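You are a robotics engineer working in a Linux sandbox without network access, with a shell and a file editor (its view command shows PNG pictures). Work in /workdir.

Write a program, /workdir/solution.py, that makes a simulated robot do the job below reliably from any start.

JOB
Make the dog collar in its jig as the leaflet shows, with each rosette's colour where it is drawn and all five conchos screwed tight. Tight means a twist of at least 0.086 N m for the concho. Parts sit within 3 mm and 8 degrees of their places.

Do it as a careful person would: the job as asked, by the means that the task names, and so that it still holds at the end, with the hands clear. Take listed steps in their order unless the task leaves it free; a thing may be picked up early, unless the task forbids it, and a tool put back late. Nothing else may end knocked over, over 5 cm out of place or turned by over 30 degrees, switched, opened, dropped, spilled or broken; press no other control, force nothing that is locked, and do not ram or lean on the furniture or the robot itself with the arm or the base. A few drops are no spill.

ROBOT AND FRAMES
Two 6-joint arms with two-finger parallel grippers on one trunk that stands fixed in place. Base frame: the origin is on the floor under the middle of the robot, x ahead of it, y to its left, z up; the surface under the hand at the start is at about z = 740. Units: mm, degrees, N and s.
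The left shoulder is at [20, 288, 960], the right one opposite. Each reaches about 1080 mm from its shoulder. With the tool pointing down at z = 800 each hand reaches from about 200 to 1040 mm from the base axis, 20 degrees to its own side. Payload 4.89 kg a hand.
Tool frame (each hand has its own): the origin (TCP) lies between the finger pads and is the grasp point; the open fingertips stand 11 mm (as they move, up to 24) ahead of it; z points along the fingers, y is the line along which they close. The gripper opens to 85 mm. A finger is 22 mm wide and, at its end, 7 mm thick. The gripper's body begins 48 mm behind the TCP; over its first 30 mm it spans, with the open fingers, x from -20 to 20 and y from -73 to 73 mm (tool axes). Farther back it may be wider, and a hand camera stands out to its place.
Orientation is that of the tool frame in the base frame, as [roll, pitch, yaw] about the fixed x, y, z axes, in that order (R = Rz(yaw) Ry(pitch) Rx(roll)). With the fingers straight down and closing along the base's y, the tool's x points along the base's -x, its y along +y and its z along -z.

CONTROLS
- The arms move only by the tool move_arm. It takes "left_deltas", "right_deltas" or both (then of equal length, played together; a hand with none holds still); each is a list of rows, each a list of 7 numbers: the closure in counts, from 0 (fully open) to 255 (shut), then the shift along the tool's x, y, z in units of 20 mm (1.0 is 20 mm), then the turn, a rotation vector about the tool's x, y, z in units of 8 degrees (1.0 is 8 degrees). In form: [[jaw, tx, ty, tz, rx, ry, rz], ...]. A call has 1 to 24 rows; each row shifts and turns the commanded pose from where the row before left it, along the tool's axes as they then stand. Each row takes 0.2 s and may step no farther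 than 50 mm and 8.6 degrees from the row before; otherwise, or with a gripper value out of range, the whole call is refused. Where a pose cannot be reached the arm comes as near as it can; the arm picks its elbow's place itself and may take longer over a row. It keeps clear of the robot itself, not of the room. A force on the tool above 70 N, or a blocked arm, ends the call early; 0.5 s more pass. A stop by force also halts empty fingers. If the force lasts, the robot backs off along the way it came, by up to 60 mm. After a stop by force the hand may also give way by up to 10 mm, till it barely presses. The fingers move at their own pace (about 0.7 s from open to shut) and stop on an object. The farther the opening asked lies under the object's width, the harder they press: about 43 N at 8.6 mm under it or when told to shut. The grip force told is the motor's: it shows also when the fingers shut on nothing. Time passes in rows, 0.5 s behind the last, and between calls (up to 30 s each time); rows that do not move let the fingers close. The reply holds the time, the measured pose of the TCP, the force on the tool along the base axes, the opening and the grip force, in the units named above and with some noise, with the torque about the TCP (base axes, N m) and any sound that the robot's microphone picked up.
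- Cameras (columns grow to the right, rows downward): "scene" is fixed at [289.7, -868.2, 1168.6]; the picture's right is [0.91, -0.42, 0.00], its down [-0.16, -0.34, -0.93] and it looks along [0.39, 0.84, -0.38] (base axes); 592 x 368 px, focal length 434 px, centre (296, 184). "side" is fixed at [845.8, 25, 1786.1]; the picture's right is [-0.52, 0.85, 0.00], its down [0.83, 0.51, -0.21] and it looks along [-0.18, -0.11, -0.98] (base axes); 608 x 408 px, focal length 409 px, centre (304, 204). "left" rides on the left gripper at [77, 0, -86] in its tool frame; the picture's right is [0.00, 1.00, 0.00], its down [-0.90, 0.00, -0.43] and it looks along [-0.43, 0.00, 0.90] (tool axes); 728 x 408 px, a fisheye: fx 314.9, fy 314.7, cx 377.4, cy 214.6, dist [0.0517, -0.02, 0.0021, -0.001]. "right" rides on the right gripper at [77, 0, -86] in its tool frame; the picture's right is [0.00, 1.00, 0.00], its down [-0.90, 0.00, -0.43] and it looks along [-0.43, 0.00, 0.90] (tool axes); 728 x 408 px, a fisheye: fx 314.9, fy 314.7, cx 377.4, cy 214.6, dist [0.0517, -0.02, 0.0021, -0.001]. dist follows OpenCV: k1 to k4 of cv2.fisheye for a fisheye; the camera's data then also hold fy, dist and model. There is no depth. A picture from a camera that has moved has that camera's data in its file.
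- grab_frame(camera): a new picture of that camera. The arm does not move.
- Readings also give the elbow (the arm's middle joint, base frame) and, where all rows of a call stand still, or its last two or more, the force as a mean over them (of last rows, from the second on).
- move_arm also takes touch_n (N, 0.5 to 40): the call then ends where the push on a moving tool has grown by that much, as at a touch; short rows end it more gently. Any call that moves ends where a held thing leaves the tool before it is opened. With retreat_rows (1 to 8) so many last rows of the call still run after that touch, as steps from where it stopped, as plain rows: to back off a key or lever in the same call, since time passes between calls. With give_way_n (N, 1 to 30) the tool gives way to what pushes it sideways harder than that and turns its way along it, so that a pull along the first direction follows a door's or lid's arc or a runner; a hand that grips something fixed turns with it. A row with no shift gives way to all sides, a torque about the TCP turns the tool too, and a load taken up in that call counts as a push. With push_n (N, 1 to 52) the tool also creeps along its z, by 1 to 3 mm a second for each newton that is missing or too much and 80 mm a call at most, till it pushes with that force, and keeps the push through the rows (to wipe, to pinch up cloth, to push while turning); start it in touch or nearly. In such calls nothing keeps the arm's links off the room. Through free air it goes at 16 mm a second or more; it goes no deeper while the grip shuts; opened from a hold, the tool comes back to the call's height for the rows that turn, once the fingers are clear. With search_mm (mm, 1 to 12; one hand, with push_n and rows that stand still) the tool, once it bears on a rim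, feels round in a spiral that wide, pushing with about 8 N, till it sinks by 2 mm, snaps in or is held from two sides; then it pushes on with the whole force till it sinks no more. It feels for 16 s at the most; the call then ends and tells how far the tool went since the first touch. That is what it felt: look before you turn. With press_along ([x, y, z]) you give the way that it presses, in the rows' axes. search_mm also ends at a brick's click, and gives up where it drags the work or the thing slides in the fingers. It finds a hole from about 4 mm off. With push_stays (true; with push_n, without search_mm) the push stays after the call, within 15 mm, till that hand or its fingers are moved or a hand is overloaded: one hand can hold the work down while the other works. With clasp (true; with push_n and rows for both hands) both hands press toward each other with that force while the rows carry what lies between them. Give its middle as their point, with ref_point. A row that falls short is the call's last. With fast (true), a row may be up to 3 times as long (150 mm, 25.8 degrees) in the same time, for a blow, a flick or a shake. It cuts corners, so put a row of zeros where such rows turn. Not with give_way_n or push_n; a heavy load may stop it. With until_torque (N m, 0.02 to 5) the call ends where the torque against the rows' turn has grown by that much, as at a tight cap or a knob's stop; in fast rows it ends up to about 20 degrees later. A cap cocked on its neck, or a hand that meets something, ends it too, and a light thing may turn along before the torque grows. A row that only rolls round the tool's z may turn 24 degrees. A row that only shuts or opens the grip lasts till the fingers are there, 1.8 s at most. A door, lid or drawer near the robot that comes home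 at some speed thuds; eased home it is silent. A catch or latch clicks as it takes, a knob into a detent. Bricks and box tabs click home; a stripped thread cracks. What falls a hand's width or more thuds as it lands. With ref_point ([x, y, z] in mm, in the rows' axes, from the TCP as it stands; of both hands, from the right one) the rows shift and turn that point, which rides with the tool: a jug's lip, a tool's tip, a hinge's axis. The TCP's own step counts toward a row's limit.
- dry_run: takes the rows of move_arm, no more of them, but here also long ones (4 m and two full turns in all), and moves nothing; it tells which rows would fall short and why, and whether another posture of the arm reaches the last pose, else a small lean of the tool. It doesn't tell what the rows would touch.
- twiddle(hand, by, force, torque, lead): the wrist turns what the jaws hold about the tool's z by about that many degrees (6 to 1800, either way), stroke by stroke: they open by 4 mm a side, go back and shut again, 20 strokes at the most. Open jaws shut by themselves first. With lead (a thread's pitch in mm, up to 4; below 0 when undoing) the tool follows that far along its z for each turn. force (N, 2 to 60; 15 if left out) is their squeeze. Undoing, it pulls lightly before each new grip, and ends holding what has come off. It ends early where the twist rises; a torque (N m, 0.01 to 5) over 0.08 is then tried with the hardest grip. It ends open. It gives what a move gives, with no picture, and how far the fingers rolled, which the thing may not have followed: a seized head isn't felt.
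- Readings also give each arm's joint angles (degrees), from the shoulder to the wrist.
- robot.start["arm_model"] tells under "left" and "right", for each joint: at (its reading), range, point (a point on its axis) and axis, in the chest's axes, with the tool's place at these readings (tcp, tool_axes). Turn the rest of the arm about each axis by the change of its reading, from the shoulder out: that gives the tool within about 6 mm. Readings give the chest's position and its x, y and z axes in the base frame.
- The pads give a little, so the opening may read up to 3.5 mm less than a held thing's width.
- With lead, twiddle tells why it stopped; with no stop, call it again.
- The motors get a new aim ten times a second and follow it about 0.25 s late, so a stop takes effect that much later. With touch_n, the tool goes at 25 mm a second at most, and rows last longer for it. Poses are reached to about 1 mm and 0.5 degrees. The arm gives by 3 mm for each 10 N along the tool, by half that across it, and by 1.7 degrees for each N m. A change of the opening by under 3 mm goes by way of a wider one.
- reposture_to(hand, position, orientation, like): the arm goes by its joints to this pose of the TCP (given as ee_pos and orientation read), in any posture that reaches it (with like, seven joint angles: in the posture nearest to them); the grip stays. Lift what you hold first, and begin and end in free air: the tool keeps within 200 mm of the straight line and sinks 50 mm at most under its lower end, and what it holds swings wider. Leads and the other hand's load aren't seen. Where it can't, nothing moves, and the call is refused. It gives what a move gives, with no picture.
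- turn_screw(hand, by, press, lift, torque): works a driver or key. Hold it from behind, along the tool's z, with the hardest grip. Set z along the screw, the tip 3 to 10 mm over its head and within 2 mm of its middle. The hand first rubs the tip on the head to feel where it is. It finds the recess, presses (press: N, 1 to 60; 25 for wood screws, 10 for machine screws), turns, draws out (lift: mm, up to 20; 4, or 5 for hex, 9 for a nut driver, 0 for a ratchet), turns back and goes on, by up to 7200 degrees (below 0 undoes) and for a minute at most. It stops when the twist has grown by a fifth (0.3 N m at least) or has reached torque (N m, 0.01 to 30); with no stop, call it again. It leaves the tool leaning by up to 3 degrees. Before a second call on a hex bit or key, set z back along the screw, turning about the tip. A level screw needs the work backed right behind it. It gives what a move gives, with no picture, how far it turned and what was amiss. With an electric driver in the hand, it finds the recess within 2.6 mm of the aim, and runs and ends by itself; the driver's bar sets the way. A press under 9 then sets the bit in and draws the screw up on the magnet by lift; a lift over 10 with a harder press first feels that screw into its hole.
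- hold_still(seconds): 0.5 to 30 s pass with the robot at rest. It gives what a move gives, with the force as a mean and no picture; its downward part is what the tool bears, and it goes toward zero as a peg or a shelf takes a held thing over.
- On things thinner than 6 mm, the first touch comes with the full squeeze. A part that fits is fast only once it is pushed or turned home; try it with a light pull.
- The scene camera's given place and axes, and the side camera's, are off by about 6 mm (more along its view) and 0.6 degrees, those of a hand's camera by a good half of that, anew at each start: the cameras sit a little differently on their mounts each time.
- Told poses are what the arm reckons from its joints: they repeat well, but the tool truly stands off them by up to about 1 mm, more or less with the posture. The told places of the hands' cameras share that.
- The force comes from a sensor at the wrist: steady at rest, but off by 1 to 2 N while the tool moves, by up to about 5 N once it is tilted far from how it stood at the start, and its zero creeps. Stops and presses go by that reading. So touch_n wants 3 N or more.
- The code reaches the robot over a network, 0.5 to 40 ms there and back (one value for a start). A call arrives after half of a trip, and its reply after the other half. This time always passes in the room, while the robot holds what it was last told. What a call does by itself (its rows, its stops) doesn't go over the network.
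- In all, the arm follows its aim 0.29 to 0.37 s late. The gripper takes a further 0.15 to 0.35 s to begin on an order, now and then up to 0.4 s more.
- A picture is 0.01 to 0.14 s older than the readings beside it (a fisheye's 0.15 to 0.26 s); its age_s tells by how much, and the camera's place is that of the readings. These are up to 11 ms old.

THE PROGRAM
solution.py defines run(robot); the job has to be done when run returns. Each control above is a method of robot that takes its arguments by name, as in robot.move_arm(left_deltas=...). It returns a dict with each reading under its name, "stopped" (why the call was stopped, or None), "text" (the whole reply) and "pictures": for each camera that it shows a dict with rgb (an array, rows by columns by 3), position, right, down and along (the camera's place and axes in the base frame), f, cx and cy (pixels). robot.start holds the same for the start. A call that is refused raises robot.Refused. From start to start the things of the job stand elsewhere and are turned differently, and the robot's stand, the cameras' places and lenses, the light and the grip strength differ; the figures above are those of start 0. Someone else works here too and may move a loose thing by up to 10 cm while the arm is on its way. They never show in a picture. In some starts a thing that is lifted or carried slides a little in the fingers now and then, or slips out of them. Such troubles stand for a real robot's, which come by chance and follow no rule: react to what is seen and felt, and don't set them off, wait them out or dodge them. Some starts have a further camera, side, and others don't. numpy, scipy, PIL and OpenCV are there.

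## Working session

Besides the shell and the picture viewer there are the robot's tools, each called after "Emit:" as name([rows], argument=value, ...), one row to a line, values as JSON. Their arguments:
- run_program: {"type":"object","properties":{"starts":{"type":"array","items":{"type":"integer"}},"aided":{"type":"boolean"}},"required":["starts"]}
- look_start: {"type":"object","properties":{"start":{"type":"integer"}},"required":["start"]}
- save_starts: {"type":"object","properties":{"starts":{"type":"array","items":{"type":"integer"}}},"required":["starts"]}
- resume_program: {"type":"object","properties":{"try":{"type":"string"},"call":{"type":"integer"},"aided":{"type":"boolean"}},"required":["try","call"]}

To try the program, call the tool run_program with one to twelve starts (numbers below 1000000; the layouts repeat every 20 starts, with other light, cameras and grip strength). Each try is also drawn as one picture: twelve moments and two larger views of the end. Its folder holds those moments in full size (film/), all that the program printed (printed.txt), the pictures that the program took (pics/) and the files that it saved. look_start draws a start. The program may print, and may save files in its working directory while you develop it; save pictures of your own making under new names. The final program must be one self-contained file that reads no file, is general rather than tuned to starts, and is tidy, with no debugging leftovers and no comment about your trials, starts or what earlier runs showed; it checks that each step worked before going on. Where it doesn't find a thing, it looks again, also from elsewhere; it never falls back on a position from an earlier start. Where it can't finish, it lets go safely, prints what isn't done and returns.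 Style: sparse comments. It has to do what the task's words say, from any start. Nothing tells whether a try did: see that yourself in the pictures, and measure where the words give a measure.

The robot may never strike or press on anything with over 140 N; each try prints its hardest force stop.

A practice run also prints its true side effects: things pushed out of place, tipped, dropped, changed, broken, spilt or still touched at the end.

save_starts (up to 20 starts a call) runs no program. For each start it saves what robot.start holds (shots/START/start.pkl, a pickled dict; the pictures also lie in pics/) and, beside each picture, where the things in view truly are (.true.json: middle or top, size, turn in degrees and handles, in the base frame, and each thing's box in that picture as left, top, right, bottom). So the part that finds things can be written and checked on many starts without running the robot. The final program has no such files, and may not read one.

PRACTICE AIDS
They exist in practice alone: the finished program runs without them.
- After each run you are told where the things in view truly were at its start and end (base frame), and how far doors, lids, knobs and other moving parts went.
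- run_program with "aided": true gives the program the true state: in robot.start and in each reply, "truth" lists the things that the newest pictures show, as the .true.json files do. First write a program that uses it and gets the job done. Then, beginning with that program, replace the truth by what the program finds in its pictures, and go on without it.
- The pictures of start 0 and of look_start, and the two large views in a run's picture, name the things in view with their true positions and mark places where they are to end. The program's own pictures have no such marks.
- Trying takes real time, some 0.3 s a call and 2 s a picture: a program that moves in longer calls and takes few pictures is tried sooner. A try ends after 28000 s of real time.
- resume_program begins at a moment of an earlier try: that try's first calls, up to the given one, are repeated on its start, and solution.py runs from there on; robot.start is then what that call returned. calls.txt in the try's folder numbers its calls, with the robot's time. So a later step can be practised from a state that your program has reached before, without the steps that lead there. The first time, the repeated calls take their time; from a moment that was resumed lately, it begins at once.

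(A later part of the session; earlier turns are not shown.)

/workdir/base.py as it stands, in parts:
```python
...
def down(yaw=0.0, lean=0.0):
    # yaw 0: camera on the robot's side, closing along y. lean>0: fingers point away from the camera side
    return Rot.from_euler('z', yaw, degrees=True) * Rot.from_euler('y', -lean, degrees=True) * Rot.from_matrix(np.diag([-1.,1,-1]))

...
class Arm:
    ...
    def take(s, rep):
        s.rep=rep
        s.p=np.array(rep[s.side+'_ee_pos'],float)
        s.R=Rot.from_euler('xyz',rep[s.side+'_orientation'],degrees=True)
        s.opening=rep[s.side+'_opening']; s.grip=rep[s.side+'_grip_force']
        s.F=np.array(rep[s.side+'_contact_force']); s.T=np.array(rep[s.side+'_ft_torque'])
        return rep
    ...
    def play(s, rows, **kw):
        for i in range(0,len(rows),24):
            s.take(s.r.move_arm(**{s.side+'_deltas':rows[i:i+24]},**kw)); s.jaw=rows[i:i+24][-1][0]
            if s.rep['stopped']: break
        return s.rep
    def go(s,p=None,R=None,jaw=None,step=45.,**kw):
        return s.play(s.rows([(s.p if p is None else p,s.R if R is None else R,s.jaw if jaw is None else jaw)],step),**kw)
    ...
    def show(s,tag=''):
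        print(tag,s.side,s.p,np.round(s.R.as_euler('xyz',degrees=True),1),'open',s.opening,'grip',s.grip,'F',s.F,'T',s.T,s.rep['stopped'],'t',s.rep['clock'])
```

View /workdir/v/a.png

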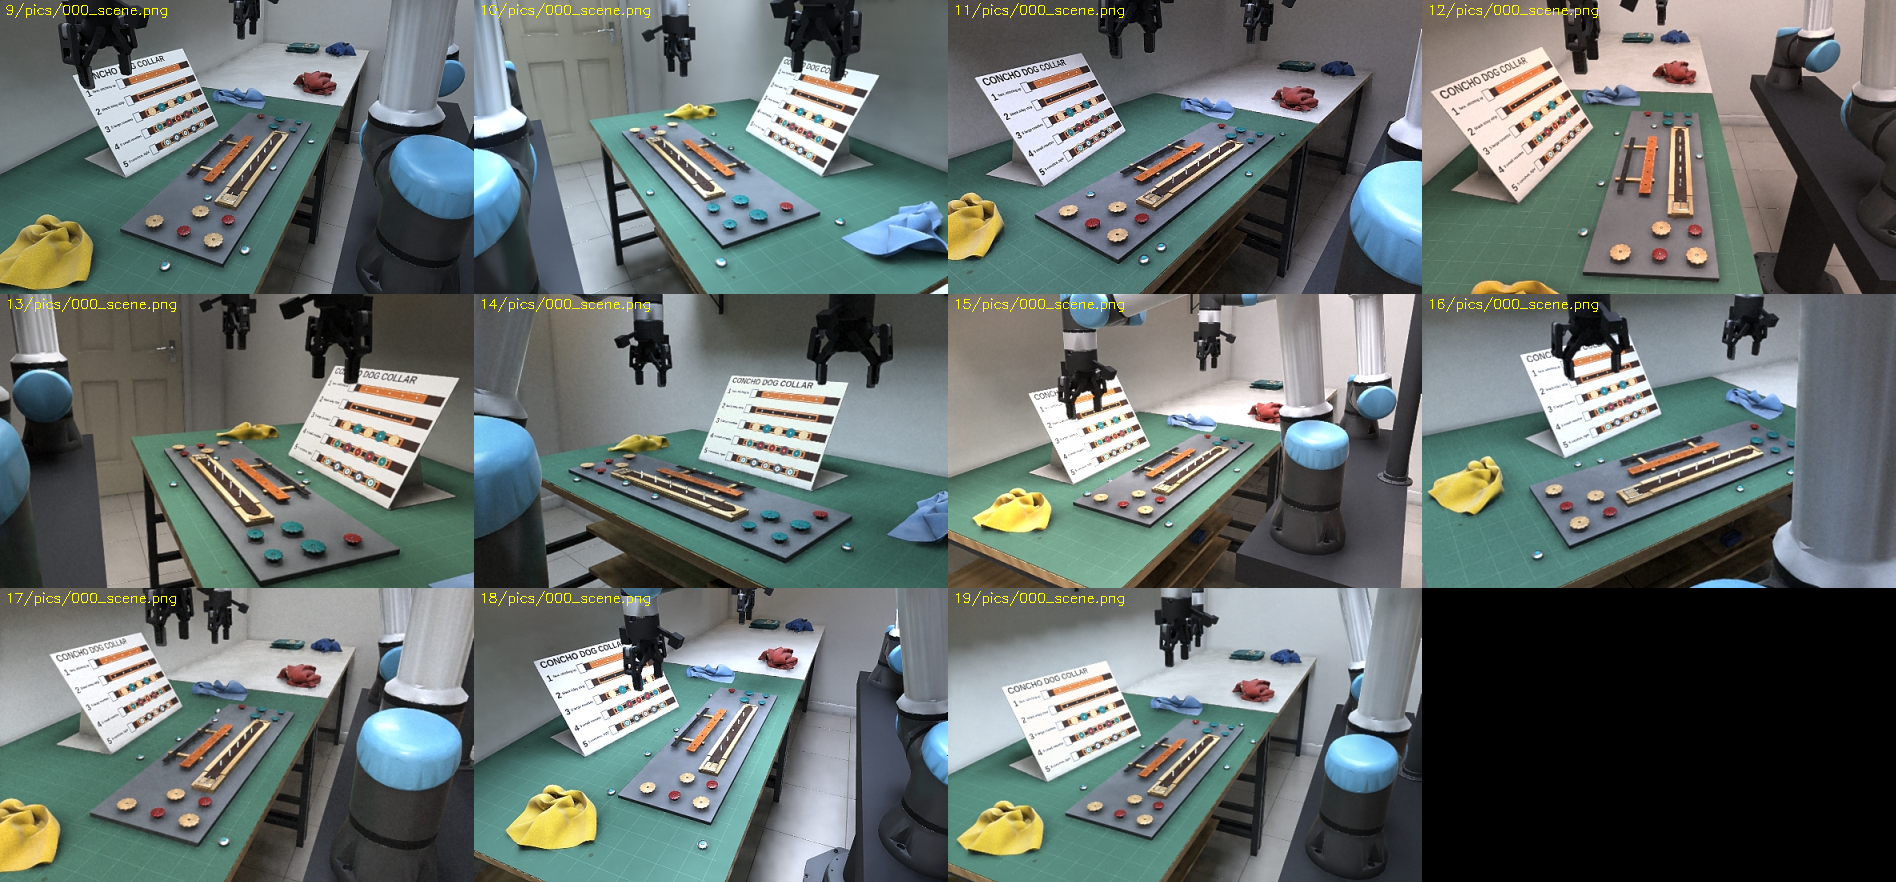

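View /workdir/v/b.png

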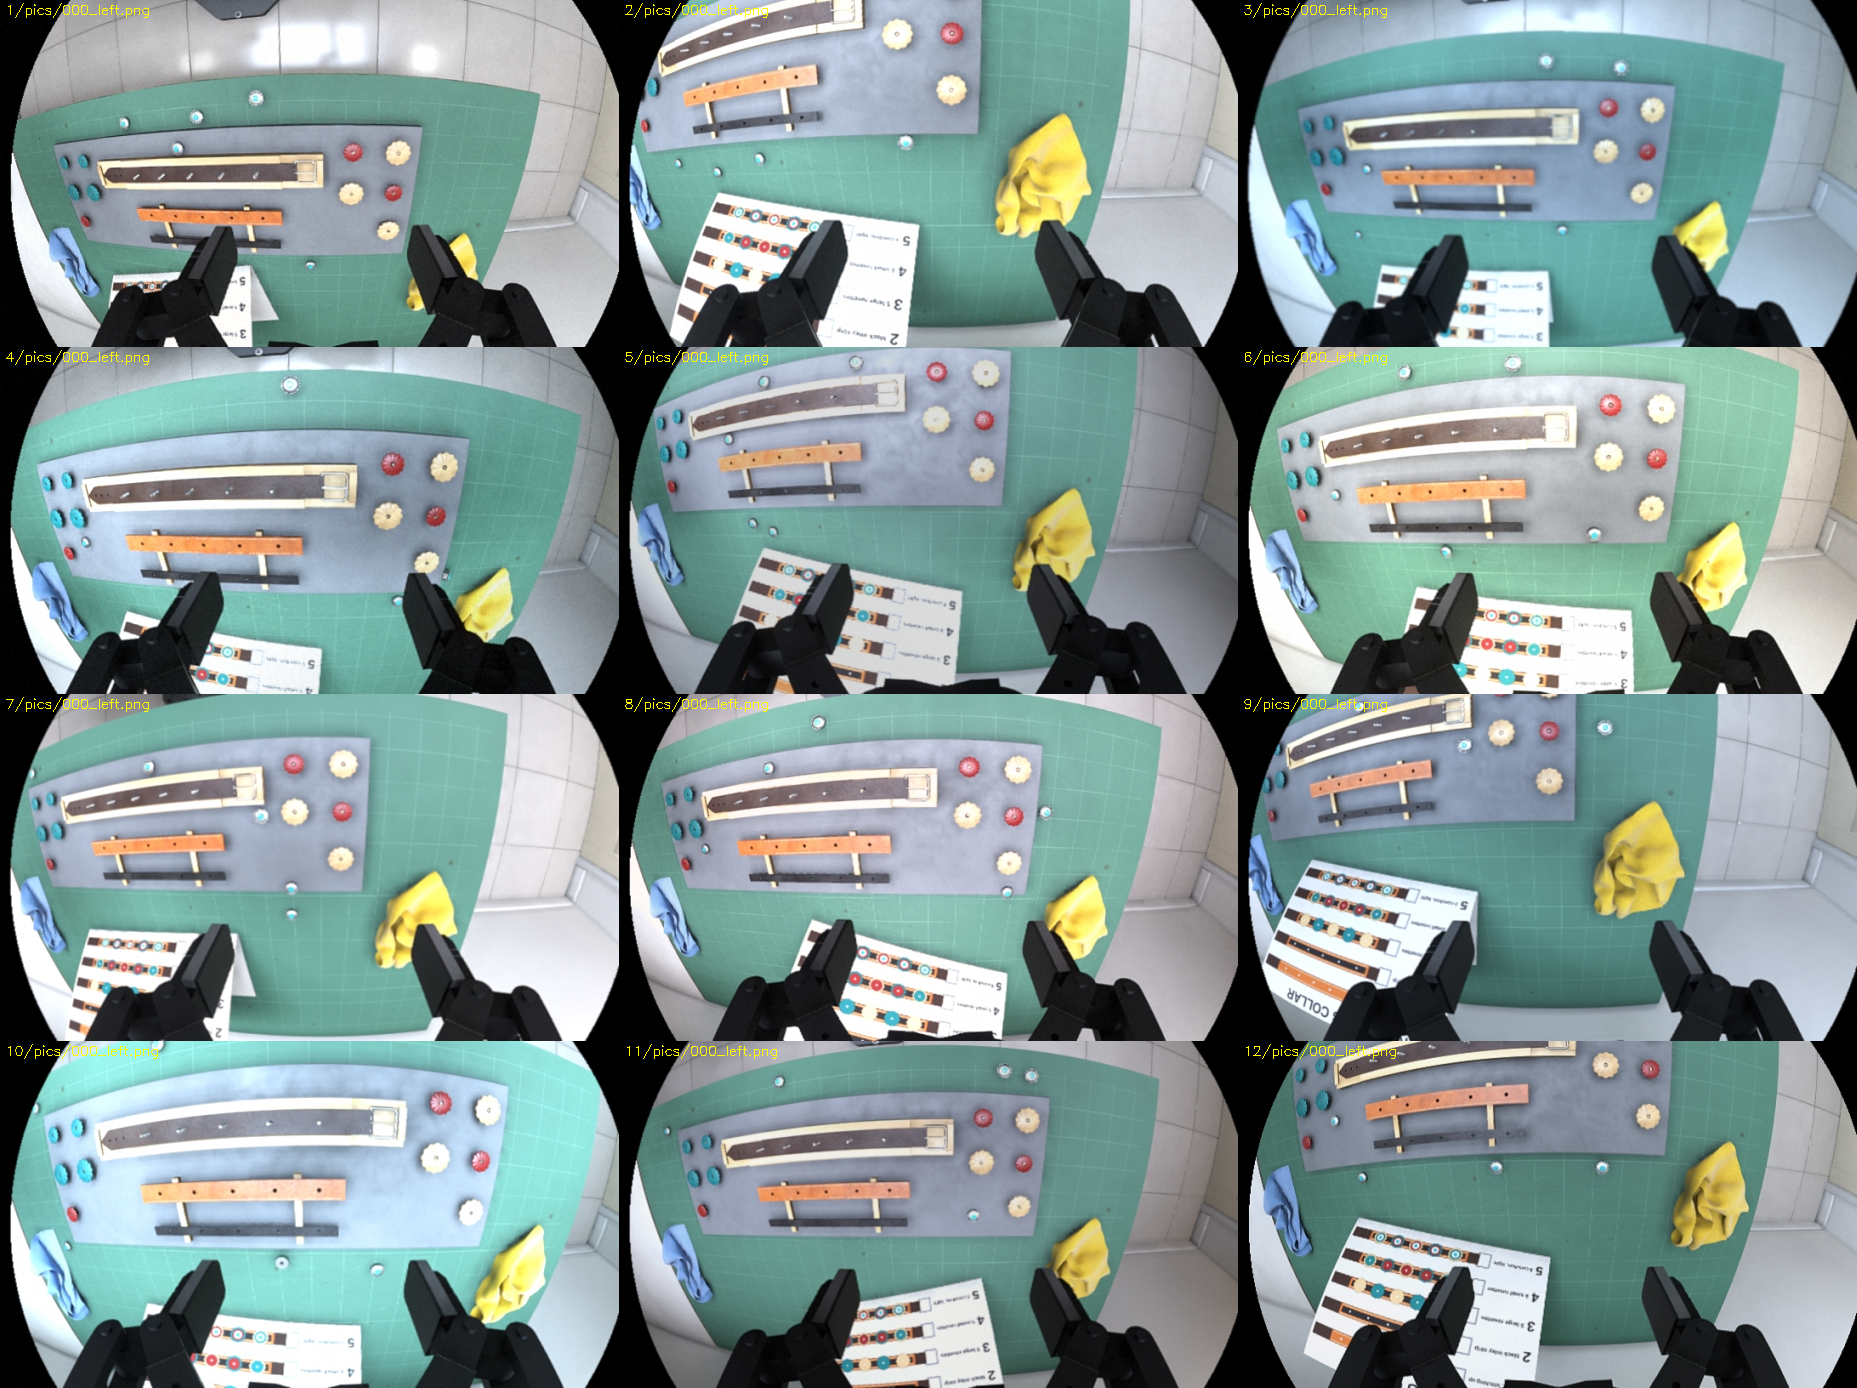

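```bash
cd /workdir; cat > body.py <<'E'
import pickle
def run(robot):
    A={s:Arm(robot,s) for s in('left','right')}
    T=robot.start['truth']
    C=np.array([t['centre'] for t in T if t['name']=='face strap'][0])
    park={'left':[450,560,1050],'right':[450,-500,1050]}
    for s in A: A[s].go(park[s],down())
    log=[]
    for s,a in A.items():
        a.take(robot.hold_still(seconds=0.5))
        a.go(C+[0,0,150],down())
        for (dx,dy,dz,yaw,lean) in [(0,0,150,0,0),(0,0,45,0,0),(0,0,45,45,0),(0,0,45,90,0),(0,0,45,-45,0),(0,0,45,-90,0),(60,0,45,0,0),(0,0,45,0,25),(0,0,45,0,-25),(0,0,45,60,25),(0,0,45,-60,25),
                                    (-80,0,45,0,0),(-80,120,45,0,0),(-80,-120,45,0,0),(-10,0,45,0,0),(-10,120,45,0,0),(-10,-120,45,0,0),(-80,0,45,90,0),(-80,0,45,-90,0),(-80,0,40,0,45)]:
            a.go(C+[dx,dy,dz],down(yaw,lean)); p0=a.p
            a.take(robot.hold_still(seconds=0.5)); p1=a.p
            r=robot.grab_frame(camera=s)
            print(s,C+[dx,dy,dz],p0,p1,a.rep[s+'_orientation'])
            log.append((s,(dx,dy,dz,yaw,lean),r['pictures'][s],{k:v for k,v in r.items() if k!='pictures'},{k:v for k,v in a.rep.items() if k!='pictures'}))
        a.go(C+[0,0,150],down())
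        for k in range(4):
            a.play([[0,0.015,0,0,0,0,0]]); a.show('small')
        a.go(park[s],down())
    pickle.dump((C,log),open('log.pkl','wb'))
E
cat base.py body.py > solution.py
```

```text
(no output)
```

Emit:
run_program(starts=[0,3,10], aided=true)

```text
start 0: the program ran to its end; ended at 160 s after 138 calls; force stops 0; side effects: none; picture: runs/003_start0/film.png
truly, at the start (base frame, mm): face strap middle [720.0, -45.0, 764.0], turned -90.0 degrees; inlay strip middle [780.0, -45.0, 763.0], turned -90.0 degrees; large rosette middle [750.0, 285.0, 763.0], turned -90.0 degrees; large rosette middle [675.0, -305.0, 763.0], turned -90.0 degrees; large rosette middle [605.0, 285.0, 763.0], turned -90.0 degrees; large rosette middle [675.0, -375.0, 763.0], turned -90.0 degrees; large rosette middle [675.0, 215.0, 763.0], turned -90.0 degrees; small rosette middle [605.0, -305.0, 762.0], turned -90.0 degrees; small rosette middle [605.0, 215.0, 762.0], turned -90.0 degrees; small rosette middle [750.0, -375.0, 762.0], turned -90.0 degrees; small rosette middle [675.0, 285.0, 762.0], turned -90.0 degrees; small rosette middle [605.0, -375.0, 762.0], turned -90.0 degrees; concho middle [837.0, 43.0, 745.0], turned 65.0 degrees; concho middle [845.0, -52.0, 745.0], turned -22.0 degrees; concho middle [808.0, 260.0, 757.0], turned 165.0 degrees; concho middle [902.0, -242.0, 745.0], turned 18.0 degrees
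truly, at the end (base frame, mm): face strap middle [720.0, -45.0, 764.0], turned -90.0 degrees; inlay strip middle [780.0, -45.0, 763.0], turned -90.0 degrees; large rosette middle [750.0, 285.0, 763.0], turned -90.0 degrees; large rosette middle [675.0, -305.0, 763.0], turned -90.0 degrees; large rosette middle [605.0, 285.0, 763.0], turned -90.0 degrees; large rosette middle [675.0, -375.0, 763.0], turned -90.0 degrees; large rosette middle [675.0, 215.0, 763.0], turned -90.0 degrees; small rosette middle [605.0, -305.0, 762.0], turned -90.0 degrees; small rosette middle [605.0, 215.0, 762.0], turned -90.0 degrees; small rosette middle [750.0, -375.0, 762.0], turned -90.0 degrees; small rosette middle [675.0, 285.0, 762.0], turned -90.0 degrees; small rosette middle [605.0, -375.0, 762.0], turned -90.0 degrees; concho middle [837.0, 43.0, 745.0], turned 65.0 degrees; concho middle [845.0, -52.0, 745.0], turned -22.0 degrees; concho middle [808.0, 260.0, 757.0], turned 165.0 degrees; concho middle [902.0, -242.0, 745.0], turned 18.0 degrees
.2] T [0.04 0.03 0.01] None t 80.0
small left [718.8 -44.2 913.4] [-179.8    0.   179.9] open 85.1 grip 0.0 F [ 0.  -0.6 -0.1] T [ 0.07 -0.02 -0.01] None t 80.9
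small left [718.7 -44.2 913.4] [-1.798e+02 -1.000e-01  1.799e+02] open 85.1 grip 0.0 F [ 0.2 -0.5  0.1] T [ 0.07  0.02 -0.01] None t 81.8
right [720. -45. 914.] [720.6 -45.8 913.6] [720.6 -45.8 913.6] [180.0, 0.0, -180.0]
right [720. -45. 809.] [720.1 -44.4 809.7] [720.1 -44.4 809.7] [180.0, 0.0, -180.0]
right [720. -45. 809.] [720.  -45.3 808.7] [720.2 -45.6 808.7] [179.9, 0.0, -135.0]
right [720. -45. 809.] [720.4 -44.6 808.9] [720.3 -44.5 808.7] [-179.9, 0.0, -89.9]
right [720. -45. 809.] [720.3 -44.6 808.7] [720.3 -44.6 808.8] [-179.9, 0.2, 134.8]
right [720. -45. 809.] [719.6 -45.1 808.8] [719.5 -45.1 808.9] [179.9, 0.0, 89.9]
right [780. -45. 809.] [780.1 -44.5 808.6] [780.1 -44.5 808.7] [180.0, -0.2, 179.9]
right [720. -45. 809.] [720.1 -45.4 809.3] [720.2 -45.4 809.1] [179.7, 25.0, -179.8]
right [720. -45. 809.] [720.1 -44.9 809.6] [720.1 -45.1 809.1] [-179.9, -24.8, 179.9]
right [720. -45. 809.] [719.8 -45.1 809.3] [719.8 -45.1 809.1] [179.6, 25.0, -120.3]
right [720. -45. 809.] [720.  -45.3 809.2] [720.1 -45.3 809.3] [179.7, 25.2, 119.9]
right [640. -45. 809.] [640.3 -44.1 808.8] [640.4 -44.2 808.7] [180.0, -0.1, -180.0]
right [640.  75. 809.] [639.8  74.8 808.9] [640.   74.3 808.7] [-180.0, -0.1, 180.0]
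right [ 640. -165.  809.] [ 639.7 -164.9  809.1] [ 639.8 -164.8  809.2] [-180.0, -0.1, -180.0]
right [710. -45. 809.] [710.4 -44.3 809.3] [710.3 -44.7 809. ] [-180.0, 0.4, 180.0]
right [710.  75. 809.] [709.8  74.7 809.2] [709.8  74.6 809.1] [-179.9, -0.1, -180.0]
right [ 710. -165.  809.] [ 709.9 -165.1  808.6] [ 709.9 -164.7  808.9] [179.9, -0.1, -180.0]
right [640. -45. 809.] [640.3 -44.8 809.3] [640.3 -45.  809.3] [-179.9, -0.2, -90.0]
right [640. -45. 809.] [638.8 -43.  809.4] [638.9 -43.  809.5] [-179.9, -0.1, 17.0]
right [640. -45. 804.] [639.1 -41.9 809.1] [638.5 -42.  809.2] [179.4, -0.2, 17.5]
small right [638.9 -40.9 809.1] [179.4  -0.2  17.5] open 85.1 grip 0.1 F [ 0.1 -0.9 -0.1] T [ 0.14  0.01 -0.01] None t 156.4
small right [638.9 -40.9 809.1] [179.4  -0.2  17.5] open 85.1 grip 0.1 F [ 0.4 -0.9  0.4] T [0.14 0.05 0.  ] None t 157.3
small right [638.9 -40.9 809.1] [179.4  -0.2  17.5] open 85.1 grip 0.1 F [ 0.5 -0.9  0.5] T [ 0.13  0.06 -0.01] None t 158.2
small right [639.8 -41.5 809.5] [179.4  -0.2  17.5] open 85.1 grip 0.0 F [0.6 0.2 0.3] T [-0.01  0.09 -0.01] None t 159.2

start 3: the program ran to its end; ended at 169 s after 138 calls; force stops 0; side effects: none; picture: runs/003_start3/film.png
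truly, at the start (base frame, mm): face strap middle [670.0, 105.0, 764.0], turned -90.0 degrees; inlay strip middle [730.0, 105.0, 763.0], turned -90.0 degrees; large rosette middle [700.0, 435.0, 763.0], turned -90.0 degrees; large rosette middle [625.0, -155.0, 763.0], turned -90.0 degrees; large rosette middle [555.0, 435.0, 763.0], turned -90.0 degrees; large rosette middle [625.0, -225.0, 763.0], turned -90.0 degrees; large rosette middle [625.0, 365.0, 763.0], turned -90.0 degrees; small rosette middle [555.0, -155.0, 762.0], turned -90.0 degrees; small rosette middle [555.0, 365.0, 762.0], turned -90.0 degrees; small rosette middle [700.0, -225.0, 762.0], turned -90.0 degrees; small rosette middle [625.0, 435.0, 762.0], turned -90.0 degrees; small rosette middle [555.0, -225.0, 762.0], turned -90.0 degrees; concho middle [486.0, 271.0, 745.0], turned -110.0 degrees; concho middle [494.0, 384.0, 745.0], turned 24.0 degrees; concho middle [791.0, 298.0, 745.0], turned -122.0 degrees; concho middle [830.0, -189.0, 745.0], turned 179.0 degrees
truly, at the end (base frame, mm): face strap middle [670.0, 105.0, 764.0], turned -90.0 degrees; inlay strip middle [730.0, 105.0, 763.0], turned -90.0 degrees; large rosette middle [700.0, 435.0, 763.0], turned -90.0 degrees; large rosette middle [625.0, -155.0, 763.0], turned -90.0 degrees; large rosette middle [555.0, 435.0, 763.0], turned -90.0 degrees; large rosette middle [625.0, -225.0, 763.0], turned -90.0 degrees; large rosette middle [625.0, 365.0, 763.0], turned -90.0 degrees; small rosette middle [555.0, -155.0, 762.0], turned -90.0 degrees; small rosette middle [555.0, 365.0, 762.0], turned -90.0 degrees; small rosette middle [700.0, -225.0, 762.0], turned -90.0 degrees; small rosette middle [625.0, 435.0, 762.0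], turned -90.0 degrees; small rosette middle [555.0, -225.0, 762.0], turned -90.0 degrees; concho middle [486.0, 271.0, 745.0], turned -110.0 degrees; concho middle [494.0, 384.0, 745.0], turned 24.0 degrees; concho middle [791.0, 298.0, 745.0], turned -122.0 degrees; concho middle [830.0, -189.0, 745.0], turned 179.0 degrees
 t 80.4
small left [669.9 104.6 913.3] [-179.8    0.2  180. ] open 85.3 grip 0.0 F [ 0.3  0.1 -0.5] T [-0.01  0.05 -0.01] None t 81.2
small left [670.  104.6 913.3] [-179.8    0.2  180. ] open 85.3 grip 0.1 F [ 0.   0.3 -0.1] T [-0.03  0.01 -0.01] None t 82.0
right [670. 105. 914.] [670.4 104.6 913.5] [670.4 104.5 913.5] [180.0, 0.0, 180.0]
right [670. 105. 809.] [670.9 105.  809.7] [671.  105.  809.4] [179.8, 0.1, -180.0]
right [670. 105. 809.] [669.5 105.1 808.4] [669.5 105.1 808.7] [-179.8, 0.2, -135.2]
right [670. 105. 809.] [670.4 105.2 809.3] [670.4 105.1 809.3] [179.8, 0.0, -89.8]
right [670. 105. 809.] [670.  105.1 809.2] [670.  105.1 809.2] [180.0, 0.0, 135.0]
right [670. 105. 809.] [670.  105.1 809.2] [670.  105.1 809.2] [-180.0, 0.0, 89.9]
right [730. 105. 809.] [730.  104.7 808.5] [730.  104.7 808.5] [-179.8, -0.2, 179.9]
right [670. 105. 809.] [670.1 105.3 808.9] [670.1 105.2 808.9] [180.0, 25.2, -179.7]
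right [670. 105. 809.] [670.3 105.6 809.9] [670.6 105.5 809.4] [180.0, -25.1, 180.0]
right [670. 105. 809.] [669.2 104.2 809.2] [669.3 104.2 809.2] [-180.0, 25.0, -120.1]
right [670. 105. 809.] [669.9 105.4 808.8] [670.  105.5 809.1] [-179.8, 25.1, 120.1]
right [590. 105. 809.] [589.9 105.2 809.3] [590.  105.  809.2] [179.7, 0.2, 180.0]
right [590. 225. 809.] [590.7 224.2 808.4] [590.6 224.2 808.4] [179.9, -0.1, 180.0]
right [590. -15. 809.] [590.2 -13.7 810.4] [589.7 -13.2 810.5] [-179.7, 0.1, 180.0]
right [660. 105. 809.] [659.8 104.7 808.4] [659.7 104.9 808.4] [179.9, -0.1, 180.0]
right [660. 225. 809.] [661.  223.7 809. ] [661.3 223.5 808.9] [179.9, -0.1, 180.0]
right [660. -15. 809.] [659.4 -13.2 809.5] [659.4 -13.2 809.5] [-180.0, 0.3, -179.9]
right [590. 105. 809.] [590.  104.3 809.6] [590.  104.3 809.6] [179.9, -0.1, -90.2]
right [590. 105. 809.] [590.2 103.8 809.2] [590.1 103.8 809.2] [-179.9, -0.1, 90.3]
right [590. 105. 804.] [589.8 105.  804.1] [589.7 105.  804.1] [179.9, 45.1, 179.6]
small right [670.8 105.5 914.2] [-1.798e+02  1.000e-01 -1.796e+02] open 85.3 grip 0.1 F [-0.1  0.4 -0.2] T [-0.04 -0.03 -0.01] None t 162.7
small right [670.7 105.4 914.2] [-1.798e+02  1.000e-01 -1.796e+02] open 85.3 grip 0.1 F [0.3 0.1 0. ] T [ 0.    0.05 -0.01] None t 163.4
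small right [669.3 105.5 914.2] [-1.798e+02  1.000e-01 -1.796e+02] open 85.3 grip 0.1 F [ 0.5  0.3 -0.5] T [-0.06  0.06 -0.01] None t 164.3
small right [669.4 105.5 914.1] [-1.798e+02  1.000e-01 -1.796e+02] open 85.3 grip 0.2 F [ 0.6  0.7 -0.4] T [-0.11  0.08 -0.01] None t 165.1

start 10: the program ran to its end; ended at 163 s after 138 calls; force stops 0; side effects: none; picture: runs/003_start10/film.png
truly, at the start (base frame, mm): face strap middle [570.0, 55.0, 764.0], turned -90.0 degrees; inlay strip middle [630.0, 55.0, 763.0], turned -90.0 degrees; large rosette middle [600.0, 385.0, 763.0], turned -90.0 degrees; large rosette middle [525.0, -205.0, 763.0], turned -90.0 degrees; large rosette middle [455.0, 385.0, 763.0], turned -90.0 degrees; large rosette middle [525.0, -275.0, 763.0], turned -90.0 degrees; large rosette middle [525.0, 315.0, 763.0], turned -90.0 degrees; small rosette middle [455.0, -205.0, 762.0], turned -90.0 degrees; small rosette middle [455.0, 315.0, 762.0], turned -90.0 degrees; small rosette middle [600.0, -275.0, 762.0], turned -90.0 degrees; small rosette middle [525.0, 385.0, 762.0], turned -90.0 degrees; small rosette middle [455.0, -275.0, 762.0], turned -90.0 degrees; concho middle [691.0, 110.0, 745.0], turned -70.0 degrees; concho middle [364.0, -46.0, 745.0], turned 153.0 degrees; concho middle [708.0, 258.0, 745.0], turned 101.0 degrees; concho middle [679.0, -357.0, 745.0], turned 56.0 degrees
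truly, at the end (base frame, mm): face strap middle [570.0, 55.0, 764.0], turned -90.0 degrees; inlay strip middle [630.0, 55.0, 763.0], turned -90.0 degrees; large rosette middle [600.0, 385.0, 763.0], turned -90.0 degrees; large rosette middle [525.0, -205.0, 763.0], turned -90.0 degrees; large rosette middle [455.0, 385.0, 763.0], turned -90.0 degrees; large rosette middle [525.0, -275.0, 763.0], turned -90.0 degrees; large rosette middle [525.0, 315.0, 763.0], turned -90.0 degrees; small rosette middle [455.0, -205.0, 762.0], turned -90.0 degrees; small rosette middle [455.0, 315.0, 762.0], turned -90.0 degrees; small rosette middle [600.0, -275.0, 762.0], turned -90.0 degrees; small rosette middle [525.0, 385.0, 762.0], turned -90.0 degrees; small rosette middle [455.0, -275.0, 762.0], turned -90.0 degrees; concho middle [691.0, 110.0, 745.0], turned -70.0 degrees; concho middle [364.0, -46.0, 745.0], turned 153.0 degrees; concho middle [708.0, 258.0, 745.0], turned 101.0 degrees; concho middle [679.0, -357.0, 745.0], turned 56.0 degrees
0.3 -179.9] open 85.1 grip 0.0 F [-0.5  0.4  0.1] T [-0.06 -0.05  0.  ] None t 82.1
small left [570.1  55.5 913.7] [-179.8   -0.3 -179.9] open 85.1 grip 0.0 F [0.1 0.  0.1] T [-0.01  0.04  0.01] None t 82.9
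small left [569.2  55.9 913.6] [-179.8   -0.3 -179.9] open 85.1 grip 0.3 F [-0.4  0.4  0.4] T [-0.06 -0.03  0.01] None t 83.8
right [570.  55. 914.] [569.4  56.2 913.7] [569.4  56.2 913.8] [-180.0, 0.0, 180.0]
right [570.  55. 809.] [570.4  55.1 809.2] [570.3  55.1 809.5] [-180.0, 0.0, 180.0]
right [570.  55. 809.] [570.3  54.7 808.2] [570.3  54.7 808.2] [-180.0, 0.0, -135.1]
right [570.  55. 809.] [570.1  54.9 809.2] [570.1  54.9 809.1] [179.9, 0.0, -90.0]
right [570.  55. 809.] [569.7  55.1 809. ] [569.7  55.1 809. ] [-180.0, 0.0, 135.0]
right [570.  55. 809.] [569.8  55.  809. ] [569.8  55.  809.1] [-180.0, 0.0, 90.4]
right [630.  55. 809.] [630.1  54.9 809.6] [630.1  54.8 809.7] [179.9, 0.0, 179.7]
right [570.  55. 809.] [570.2  54.6 808.9] [569.4  55.2 808.9] [-179.7, 25.1, -180.0]
right [570.  55. 809.] [570.4  55.  808.6] [570.3  55.1 808.9] [179.7, -24.9, -179.8]
right [570.  55. 809.] [569.8  55.  809.2] [569.9  55.  809.2] [-179.9, 24.6, -120.0]
right [570.  55. 809.] [570.   55.  809.2] [570.   54.9 809.1] [179.8, 24.9, 120.2]
right [490.  55. 809.] [490.3  55.3 808.3] [490.5  55.2 808.2] [179.9, 0.1, 179.7]
right [490. 175. 809.] [489.4 175.4 809.3] [489.4 175.  809.3] [179.9, 0.0, -179.8]
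right [490. -65. 809.] [489.6 -64.9 809.6] [489.6 -65.  809.6] [179.9, 0.0, -179.8]
right [560.  55. 809.] [560.6  55.3 808.4] [560.6  54.8 808.5] [-179.7, -0.1, 179.7]
right [560. 175. 809.] [559.9 175.2 809.3] [559.9 175.1 809.2] [179.9, 0.0, -179.8]
right [560. -65. 809.] [559.6 -65.2 808.6] [559.6 -64.8 808.2] [179.9, 0.0, 179.8]
right [490.  55. 809.] [489.4  54.9 809.2] [489.7  54.8 809.4] [-179.9, -0.4, -89.9]
right [490.  55. 809.] [489.7  55.  809.6] [489.7  55.  809.6] [-180.0, 0.0, 31.0]
right [490.  55. 804.] [488.6  55.5 809.9] [488.6  55.5 809.8] [179.6, -0.3, 31.5]
small right [488.2  56.9 809.6] [179.6  -0.3  31.5] open 85.1 grip 0.0 F [0.1 0.1 0.3] T [0.   0.   0.01] None t 159.1
small right [488.2  56.8 809.6] [179.6  -0.3  31.5] open 85.1 grip 0.1 F [0.2 0.1 0.2] T [-0.01  0.    0.01] None t 159.9
small right [488.8  57.7 809.8] [179.6  -0.3  31.5] open 85.1 grip 0.0 F [ 0.1 -0.1  0.4] T [0.01 0.02 0.01] None t 160.8
small right [488.8  57.7 809.9] [179.6  -0.3  31.5] open 85.1 grip 0.2 F [0.4 0.4 0.3] T [-0.05  0.04  0.  ] None t 161.6
```

```bash
cd /workdir; ls runs; ls runs/*start3; head -26 runs/*start3/printed.txt
```

```text
002_start0
003_start0
003_start10
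003_start3
calls.txt
film
film.png
log.pkl
pics
printed.txt
solution.py
left [670. 105. 914.] [668.9 104.4 913.5] [668.9 104.5 913.5] [-179.8, 0.3, 179.7]
left [670. 105. 809.] [670.  104.5 809.4] [670.3 104.9 809.2] [179.9, -0.1, -179.8]
left [670. 105. 809.] [670.2 104.9 809.3] [670.2 104.9 809.3] [179.9, 0.0, -135.3]
left [670. 105. 809.] [670.3 105.  808.2] [670.3 105.  808.2] [179.9, 0.1, -89.9]
left [670. 105. 809.] [670.  105.  808.5] [670.1 105.  808.6] [-179.9, 0.2, 135.0]
left [670. 105. 809.] [670.  105.1 809.5] [670.  105.  809.6] [-180.0, 0.0, 90.2]
left [730. 105. 809.] [731.1 104.6 808.1] [730.9 104.6 808.2] [-180.0, 0.1, 179.7]
left [670. 105. 809.] [669.6 105.4 808.7] [669.7 105.4 808.9] [179.9, 24.8, 179.9]
left [670. 105. 809.] [668.8 104.5 809.5] [669.1 104.4 809. ] [-179.9, -24.7, -179.7]
left [670. 105. 809.] [670.6 105.2 809.5] [670.6 105.3 809.4] [179.7, 24.9, -120.2]
left [670. 105. 809.] [669.8 104.3 809.2] [669.9 104.5 809.2] [-180.0, 25.0, 119.8]
left [590. 105. 809.] [590.1 105.  808.5] [590.2 105.2 808.3] [179.8, 0.2, -179.8]
left [590. 225. 809.] [589.8 225.6 809.6] [589.8 225.1 809.3] [-179.9, -0.2, -179.8]
left [590. -15. 809.] [588.8 -15.2 808.8] [588.8 -15.2 808.8] [-179.8, 0.1, 179.7]
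left [660. 105. 809.] [660.  105.2 809.3] [659.9 105.1 809.1] [179.6, 0.0, -179.9]
left [660. 225. 809.] [660.8 224.5 809.2] [660.8 224.5 809.1] [-179.7, 0.0, -179.9]
left [660. -15. 809.] [659.7 -13.3 808.8] [659.7 -13.3 808.8] [-180.0, -0.1, 179.6]
left [590. 105. 809.] [588.7 103.9 807.8] [588.7 103.9 807.8] [-179.8, 0.3, -89.9]
left [590. 105. 809.] [589.3 105.1 808.8] [589.1 105.  808.8] [179.7, 0.0, -22.8]
left [590. 105. 804.] [590.  105.  805.1] [590.  105.  805.1] [179.7, 45.1, 180.0]
small left [670.6 105.2 913.1] [-179.8    0.2  180. ] open 85.3 grip 0.0 F [ 0.2 -0.3 -0.9] T [ 0.04  0.05 -0.01] None t 79.6
small left [669.9 104.5 913.3] [-179.8    0.2  180. ] open 85.3 grip 0.0 F [ 0.   0.  -0.5] T [ 0.02  0.   -0.01] None t 80.4
small left [669.9 104.6 913.3] [-179.8    0.2  180. ] open 85.3 grip 0.0 F [ 0.3  0.1 -0.5] T [-0.01  0.05 -0.01] None t 81.2
small left [670.  104.6 913.3] [-179.8    0.2  180. ] open 85.3 grip 0.1 F [ 0.   0.3 -0.1] T [-0.03  0.01 -0.01] None t 82.0
right [670. 105. 914.] [670.4 104.6 913.5] [670.4 104.5 913.5] [180.0, 0.0, 180.0]
right [670. 105. 809.] [670.9 105.  809.7] [671.  105.  809.4] [179.8, 0.1, -180.0]
```

```bash
cd /workdir; cat > cam.py <<'E'
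import numpy as np, cv2
from scipy.spatial.transform import Rotation as Rot
class View:
    def __init__(s,pic,fix=None):
        s.pic=pic; s.rgb=pic['rgb']
        M=np.column_stack([pic['right'],pic['down'],pic['along']])
        s.R0=Rot.from_matrix(M).as_matrix(); s.p0=np.array(pic['position'],float)
        s.f=np.array([pic['f'],pic.get('fy',pic['f'])]); s.c=np.array([pic['cx'],pic['cy']])
        s.k=np.array(pic['dist']) if 'dist' in pic else None
        s.set(np.zeros(6) if fix is None else fix)
    def set(s,fix):
        s.p=s.p0+s.R0@fix[:3]; s.R=s.R0@Rot.from_rotvec(fix[3:],degrees=True).as_matrix(); return s
    def px(s,P):
        q=(np.asarray(P,float)-s.p)@s.R
        r=np.hypot(q[...,0],q[...,1])+1e-9
        if s.k is None: return q[...,:2]/q[...,2:]*s.f+s.c
        t=np.arctan2(r,q[...,2]); t2=t*t
        d=t*(1+t2*(s.k[0]+t2*(s.k[1]+t2*(s.k[2]+t2*s.k[3]))))
        return q[...,:2]*(d/r)[...,None]*s.f+s.c
    def ray(s,uv):
        m=(np.asarray(uv,float)-s.c)/s.f; d=np.linalg.norm(m,axis=-1)+1e-9; t=d.copy()
        for _ in range(8):
            t2=t*t; t=d/(1+t2*(s.k[0]+t2*(s.k[1]+t2*(s.k[2]+t2*s.k[3]))))
        q=np.concatenate([m*(np.sin(t)/d)[...,None],np.cos(t)[...,None]],-1)
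        return q@s.R.T
    def on(s,uv,z):
        d=s.ray(uv); return s.p+d*((z-s.p[2])/d[...,2])[...,None]
    def ortho(s,c,half,res,ex=(0,-1,0),ey=(-1,0,0),img=None):
        hx,hy=(half,half) if np.isscalar(half) else half
        u=np.arange(-round(hx/res),round(hx/res)+1)*res; v=np.arange(-round(hy/res),round(hy/res)+1)*res
        P=np.asarray(c,float)+u[None,:,None]*np.array(ex,float)+v[:,None,None]*np.array(ey,float)
        m=s.px(P).astype(np.float32)
        return cv2.remap(s.rgb if img is None else img,m[...,0],m[...,1],cv2.INTER_CUBIC),P
def load(path):
    import json
    p=json.load(open(path.replace('.png','.json'))); p['rgb']=cv2.imread(path)[...,::-1].copy(); return p
def save(path,rgb): cv2.imwrite(path,np.ascontiguousarray(rgb[...,::-1]))
E
cat > cal1.py <<'E'
import pickle,sys
from cam import *
from scipy.optimize import least_squares
np.set_printoptions(precision=2,suppress=True,linewidth=200)
def hole(v,P,half=9):
    im,G=v.ortho(P,half,0.2)
    r=cv2.GaussianBlur(im[...,0].astype(np.float32),(0,0),1.5)
    k=np.zeros((61,61),np.float32); yy,xx=np.mgrid[-30:31,-30:31]; d=np.hypot(xx,yy)*.2
    k[d<2.5]=-1/(d<2.5).sum(); ring=(d>3.8)&(d<6); k[ring]=1/ring.sum()
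    sc=cv2.filter2D(r,-1,k,borderType=cv2.BORDER_REPLICATE)
    i=np.unravel_index(sc.argmax(),sc.shape); P=G[i]
    for it in range(3):
        im,G=v.ortho(P,6,0.2); r=im[...,0].astype(float)
        out=r[ring]; lo=np.median(r[d<1.5]); hi=np.median(out)
        if hi-lo<50 or np.percentile(out,2)<lo+.55*(hi-lo): return None
        w=np.clip(((hi+lo)/2-r)/(hi-lo)*3+.5,0,1)*(d<4.5)
        P=(G*w[...,None]).sum((0,1))/w.sum()
    return P,2*np.sqrt(w.sum()*.04/np.pi)
for run in sys.argv[1:]:
  C,log=pickle.load(open(run+'/log.pkl','rb'))
  for side in('left','right'):
    L=[l for l in log if l[0]==side]; V=[View(l[2]) for l in L]
    H=np.array([C+[0,y,1.3] for y in(-120,-60,0,60,120)])
    fix=np.zeros(6)
    for it in range(2):
        obs=[];ds=[]
        for i,v in enumerate(V):
            v.set(fix)
            for j in range(5):
                uv=v.px(H[j])
                if not(30<uv[0]<700 and 10<uv[1]<395): continue
                h=hole(v,H[j])
                if h is not None and 4.5<h[1]<7.5: obs.append((i,j,v.px(h[0]))); ds.append(h[1])
        def res(x):
            for v in V: v.set(x[:6])
            Hh=x[6:].reshape(5,3)
            return np.concatenate([V[i].px(Hh[j])-uv for i,j,uv in obs])
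        sol=least_squares(res,np.r_[fix,H.ravel()],loss='soft_l1',f_scale=0.5)
        fix=sol.x[:6];H=sol.x[6:].reshape(5,3)
    r=res(sol.x).reshape(-1,2)
    print(run,side,len(obs),'fix',fix,'rms',np.sqrt((r**2).mean()),'dia',np.median(ds)); print((H-C).T)
    for i in range(len(V)):
        m=[k for k,o in enumerate(obs) if o[0]==i]
        if m and '-v' in run or (m and run.endswith('start0') and side=='left'): print('   ',L[i][1],len(m),r[m].mean(0),r[m].std(0))
E
python3 cal1.py runs/003_start0 runs/003_start3 runs/003_start10
```

```text
runs/003_start0 left 82 fix [ 4.01  0.6  -0.9  -0.    0.2  -0.02] rms 0.2377762458723349 dia 5.43672459570532
[[   0.56    0.44    0.43    0.37    0.28]
 [-110.57  -54.54    1.44   57.41  113.45]
 [   0.64    0.71    0.73    0.83    0.81]]
    (0, 0, 150, 0, 0) 5 [0.13 0.35] [0.12 0.05]
    (0, 0, 45, 0, 0) 5 [0.18 0.22] [0.14 0.09]
    (0, 0, 45, 45, 0) 4 [-0.21 -0.06] [0.06 0.04]
    (0, 0, 45, 90, 0) 4 [-0.19 -0.28] [0.1  0.13]
    (0, 0, 45, -45, 0) 4 [ 0.17 -0.1 ] [0.06 0.1 ]
    (0, 0, 45, -90, 0) 4 [-0.12 -0.36] [0.07 0.19]
    (60, 0, 45, 0, 0) 5 [-0.43  0.08] [0.07 0.07]
    (0, 0, 45, 0, 25) 5 [-0.04  0.06] [0.39 0.13]
    (0, 0, 45, 0, -25) 3 [ 0.04 -0.04] [0.07 0.05]
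    (0, 0, 45, 60, 25) 4 [0.23 0.11] [0.07 0.04]
    (0, 0, 45, -60, 25) 4 [-0.32 -0.18] [0.25 0.06]
    (-80, 0, 45, 0, 0) 3 [-0.09 -0.12] [0.05 0.1 ]
    (-80, 120, 45, 0, 0) 3 [-0.16  0.01] [0.07 0.06]
    (-80, -120, 45, 0, 0) 4 [0.07 0.04] [0.13 0.11]
    (-10, 0, 45, 0, 0) 4 [0.2 0.3] [0.18 0.14]
    (-10, 120, 45, 0, 0) 4 [-0.27 -0.11] [0.04 0.08]
    (-10, -120, 45, 0, 0) 4 [-0.14 -0.17] [0.18 0.06]
    (-80, 0, 45, 90, 0) 4 [0.2  0.04] [0.17 0.19]
    (-80, 0, 45, -90, 0) 4 [ 0.21 -0.08] [0.13 0.06]
    (-80, 0, 40, 0, 45) 5 [0.36 0.05] [0.07 0.06]
runs/003_start0 right 86 fix [-2.87 -2.2  -3.89  0.11  0.2  -0.14] rms 0.27919143764964427 dia 5.632457762547887
[[  -0.08   -0.16   -0.14   -0.19   -0.36]
 [-111.36  -55.4     0.59   56.64  112.56]
 [   0.78    0.77    0.7     0.67    0.76]]
runs/003_start3 left 78 fix [-0.17 -3.74  6.17 -0.4  -0.08 -0.23] rms 0.3166501730649315 dia 5.167375296944451
[[  -1.75   -1.86   -1.83   -1.89   -2.08]
 [-111.45  -55.6     0.4    56.32  112.27]
 [   0.61    0.64    0.7     0.92    1.26]]
runs/003_start3 right 80 fix [ 3.66 -2.02  0.45 -0.1  -0.02 -0.01] rms 0.23317394564100408 dia 5.408816960013434
[[  -0.82   -0.95   -0.94   -0.98   -1.14]
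 [-112.07  -56.13   -0.06   55.9   111.89]
 [  -0.37   -0.26   -0.19   -0.03    0.14]]
runs/003_start10 left 78 fix [ 3.21  2.78  2.5  -0.26  0.09  0.06] rms 0.24464415623249575 dia 5.408876764656822
[[   0.8     0.6     0.65    0.67    0.55]
 [-113.04  -56.93   -1.06   54.93  110.83]
 [   0.51    0.75    0.67    0.73    0.83]]
runs/003_start10 right 82 fix [ 1.65 -1.27  1.21  0.04  0.23 -0.11] rms 0.24238040421669765 dia 5.202390387367418
[[   1.16    1.06    1.17    1.21    1.23]
 [-112.5   -56.5    -0.61   55.31  111.31]
 [   0.86    0.98    0.89    0.97    0.99]]
```

```bash
cd /workdir; cat > m1.py <<'E'
import pickle
from cam import *
C,log=pickle.load(open('runs/003_start0/log.pkl','rb'))
fix=np.array([4.01,0.6,-0.9,0,.2,-.02])
L={l[1]:View(l[2],fix) for l in log if l[0]=='left'}
out=[]
def grid(im,G,c,a,b,step):
    im=im.copy()
    for ax,comp in((1,a),(0,b)):
        vals=(G[0,:,comp] if ax==1 else G[:,0,comp])-c[comp]
        for i in range(1,len(vals)):
            if np.floor(vals[i]/step+1e-6)!=np.floor(vals[i-1]/step+1e-6):
                t=int(round(vals[i]/step)*step)
                if ax==1: im[:8,i]=255; im[-8:,i]=255; cv2.putText(im,str(t),(i-8,20),0,.35,(255,255,0),1)
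                else: im[i,:8]=255; im[i,-8:]=255; cv2.putText(im,str(t),(10,i+3),0,.35,(255,255,0),1)
    return im
C=C+[0.43,1.44,0.7]
im,G=L[(0,0,150,0,0)].ortho([680,-45,762],(400,150),0.45); a=grid(im,G,C,1,0,20)
save('v/a.png',a)
ims=[]
for k in[(0,0,45,0,0),(-10,0,45,0,0),(-80,0,45,0,0)]:
    im,G=L[k].ortho([640,-43.5,763],(220,36),0.25); ims.append(grid(im,G,C,1,0,10))
v=L[(-80,0,40,0,45)]
im,G=v.ortho([640.4,-43.5,770],(220,22),0.25,ey=(0,0,-1)); ims.append(grid(im,G,np.array([0,C[1],.7]),1,2,10))
save('v/b.png',np.vstack(ims))
E
python3 m1.py
```

```text
(no output)
```

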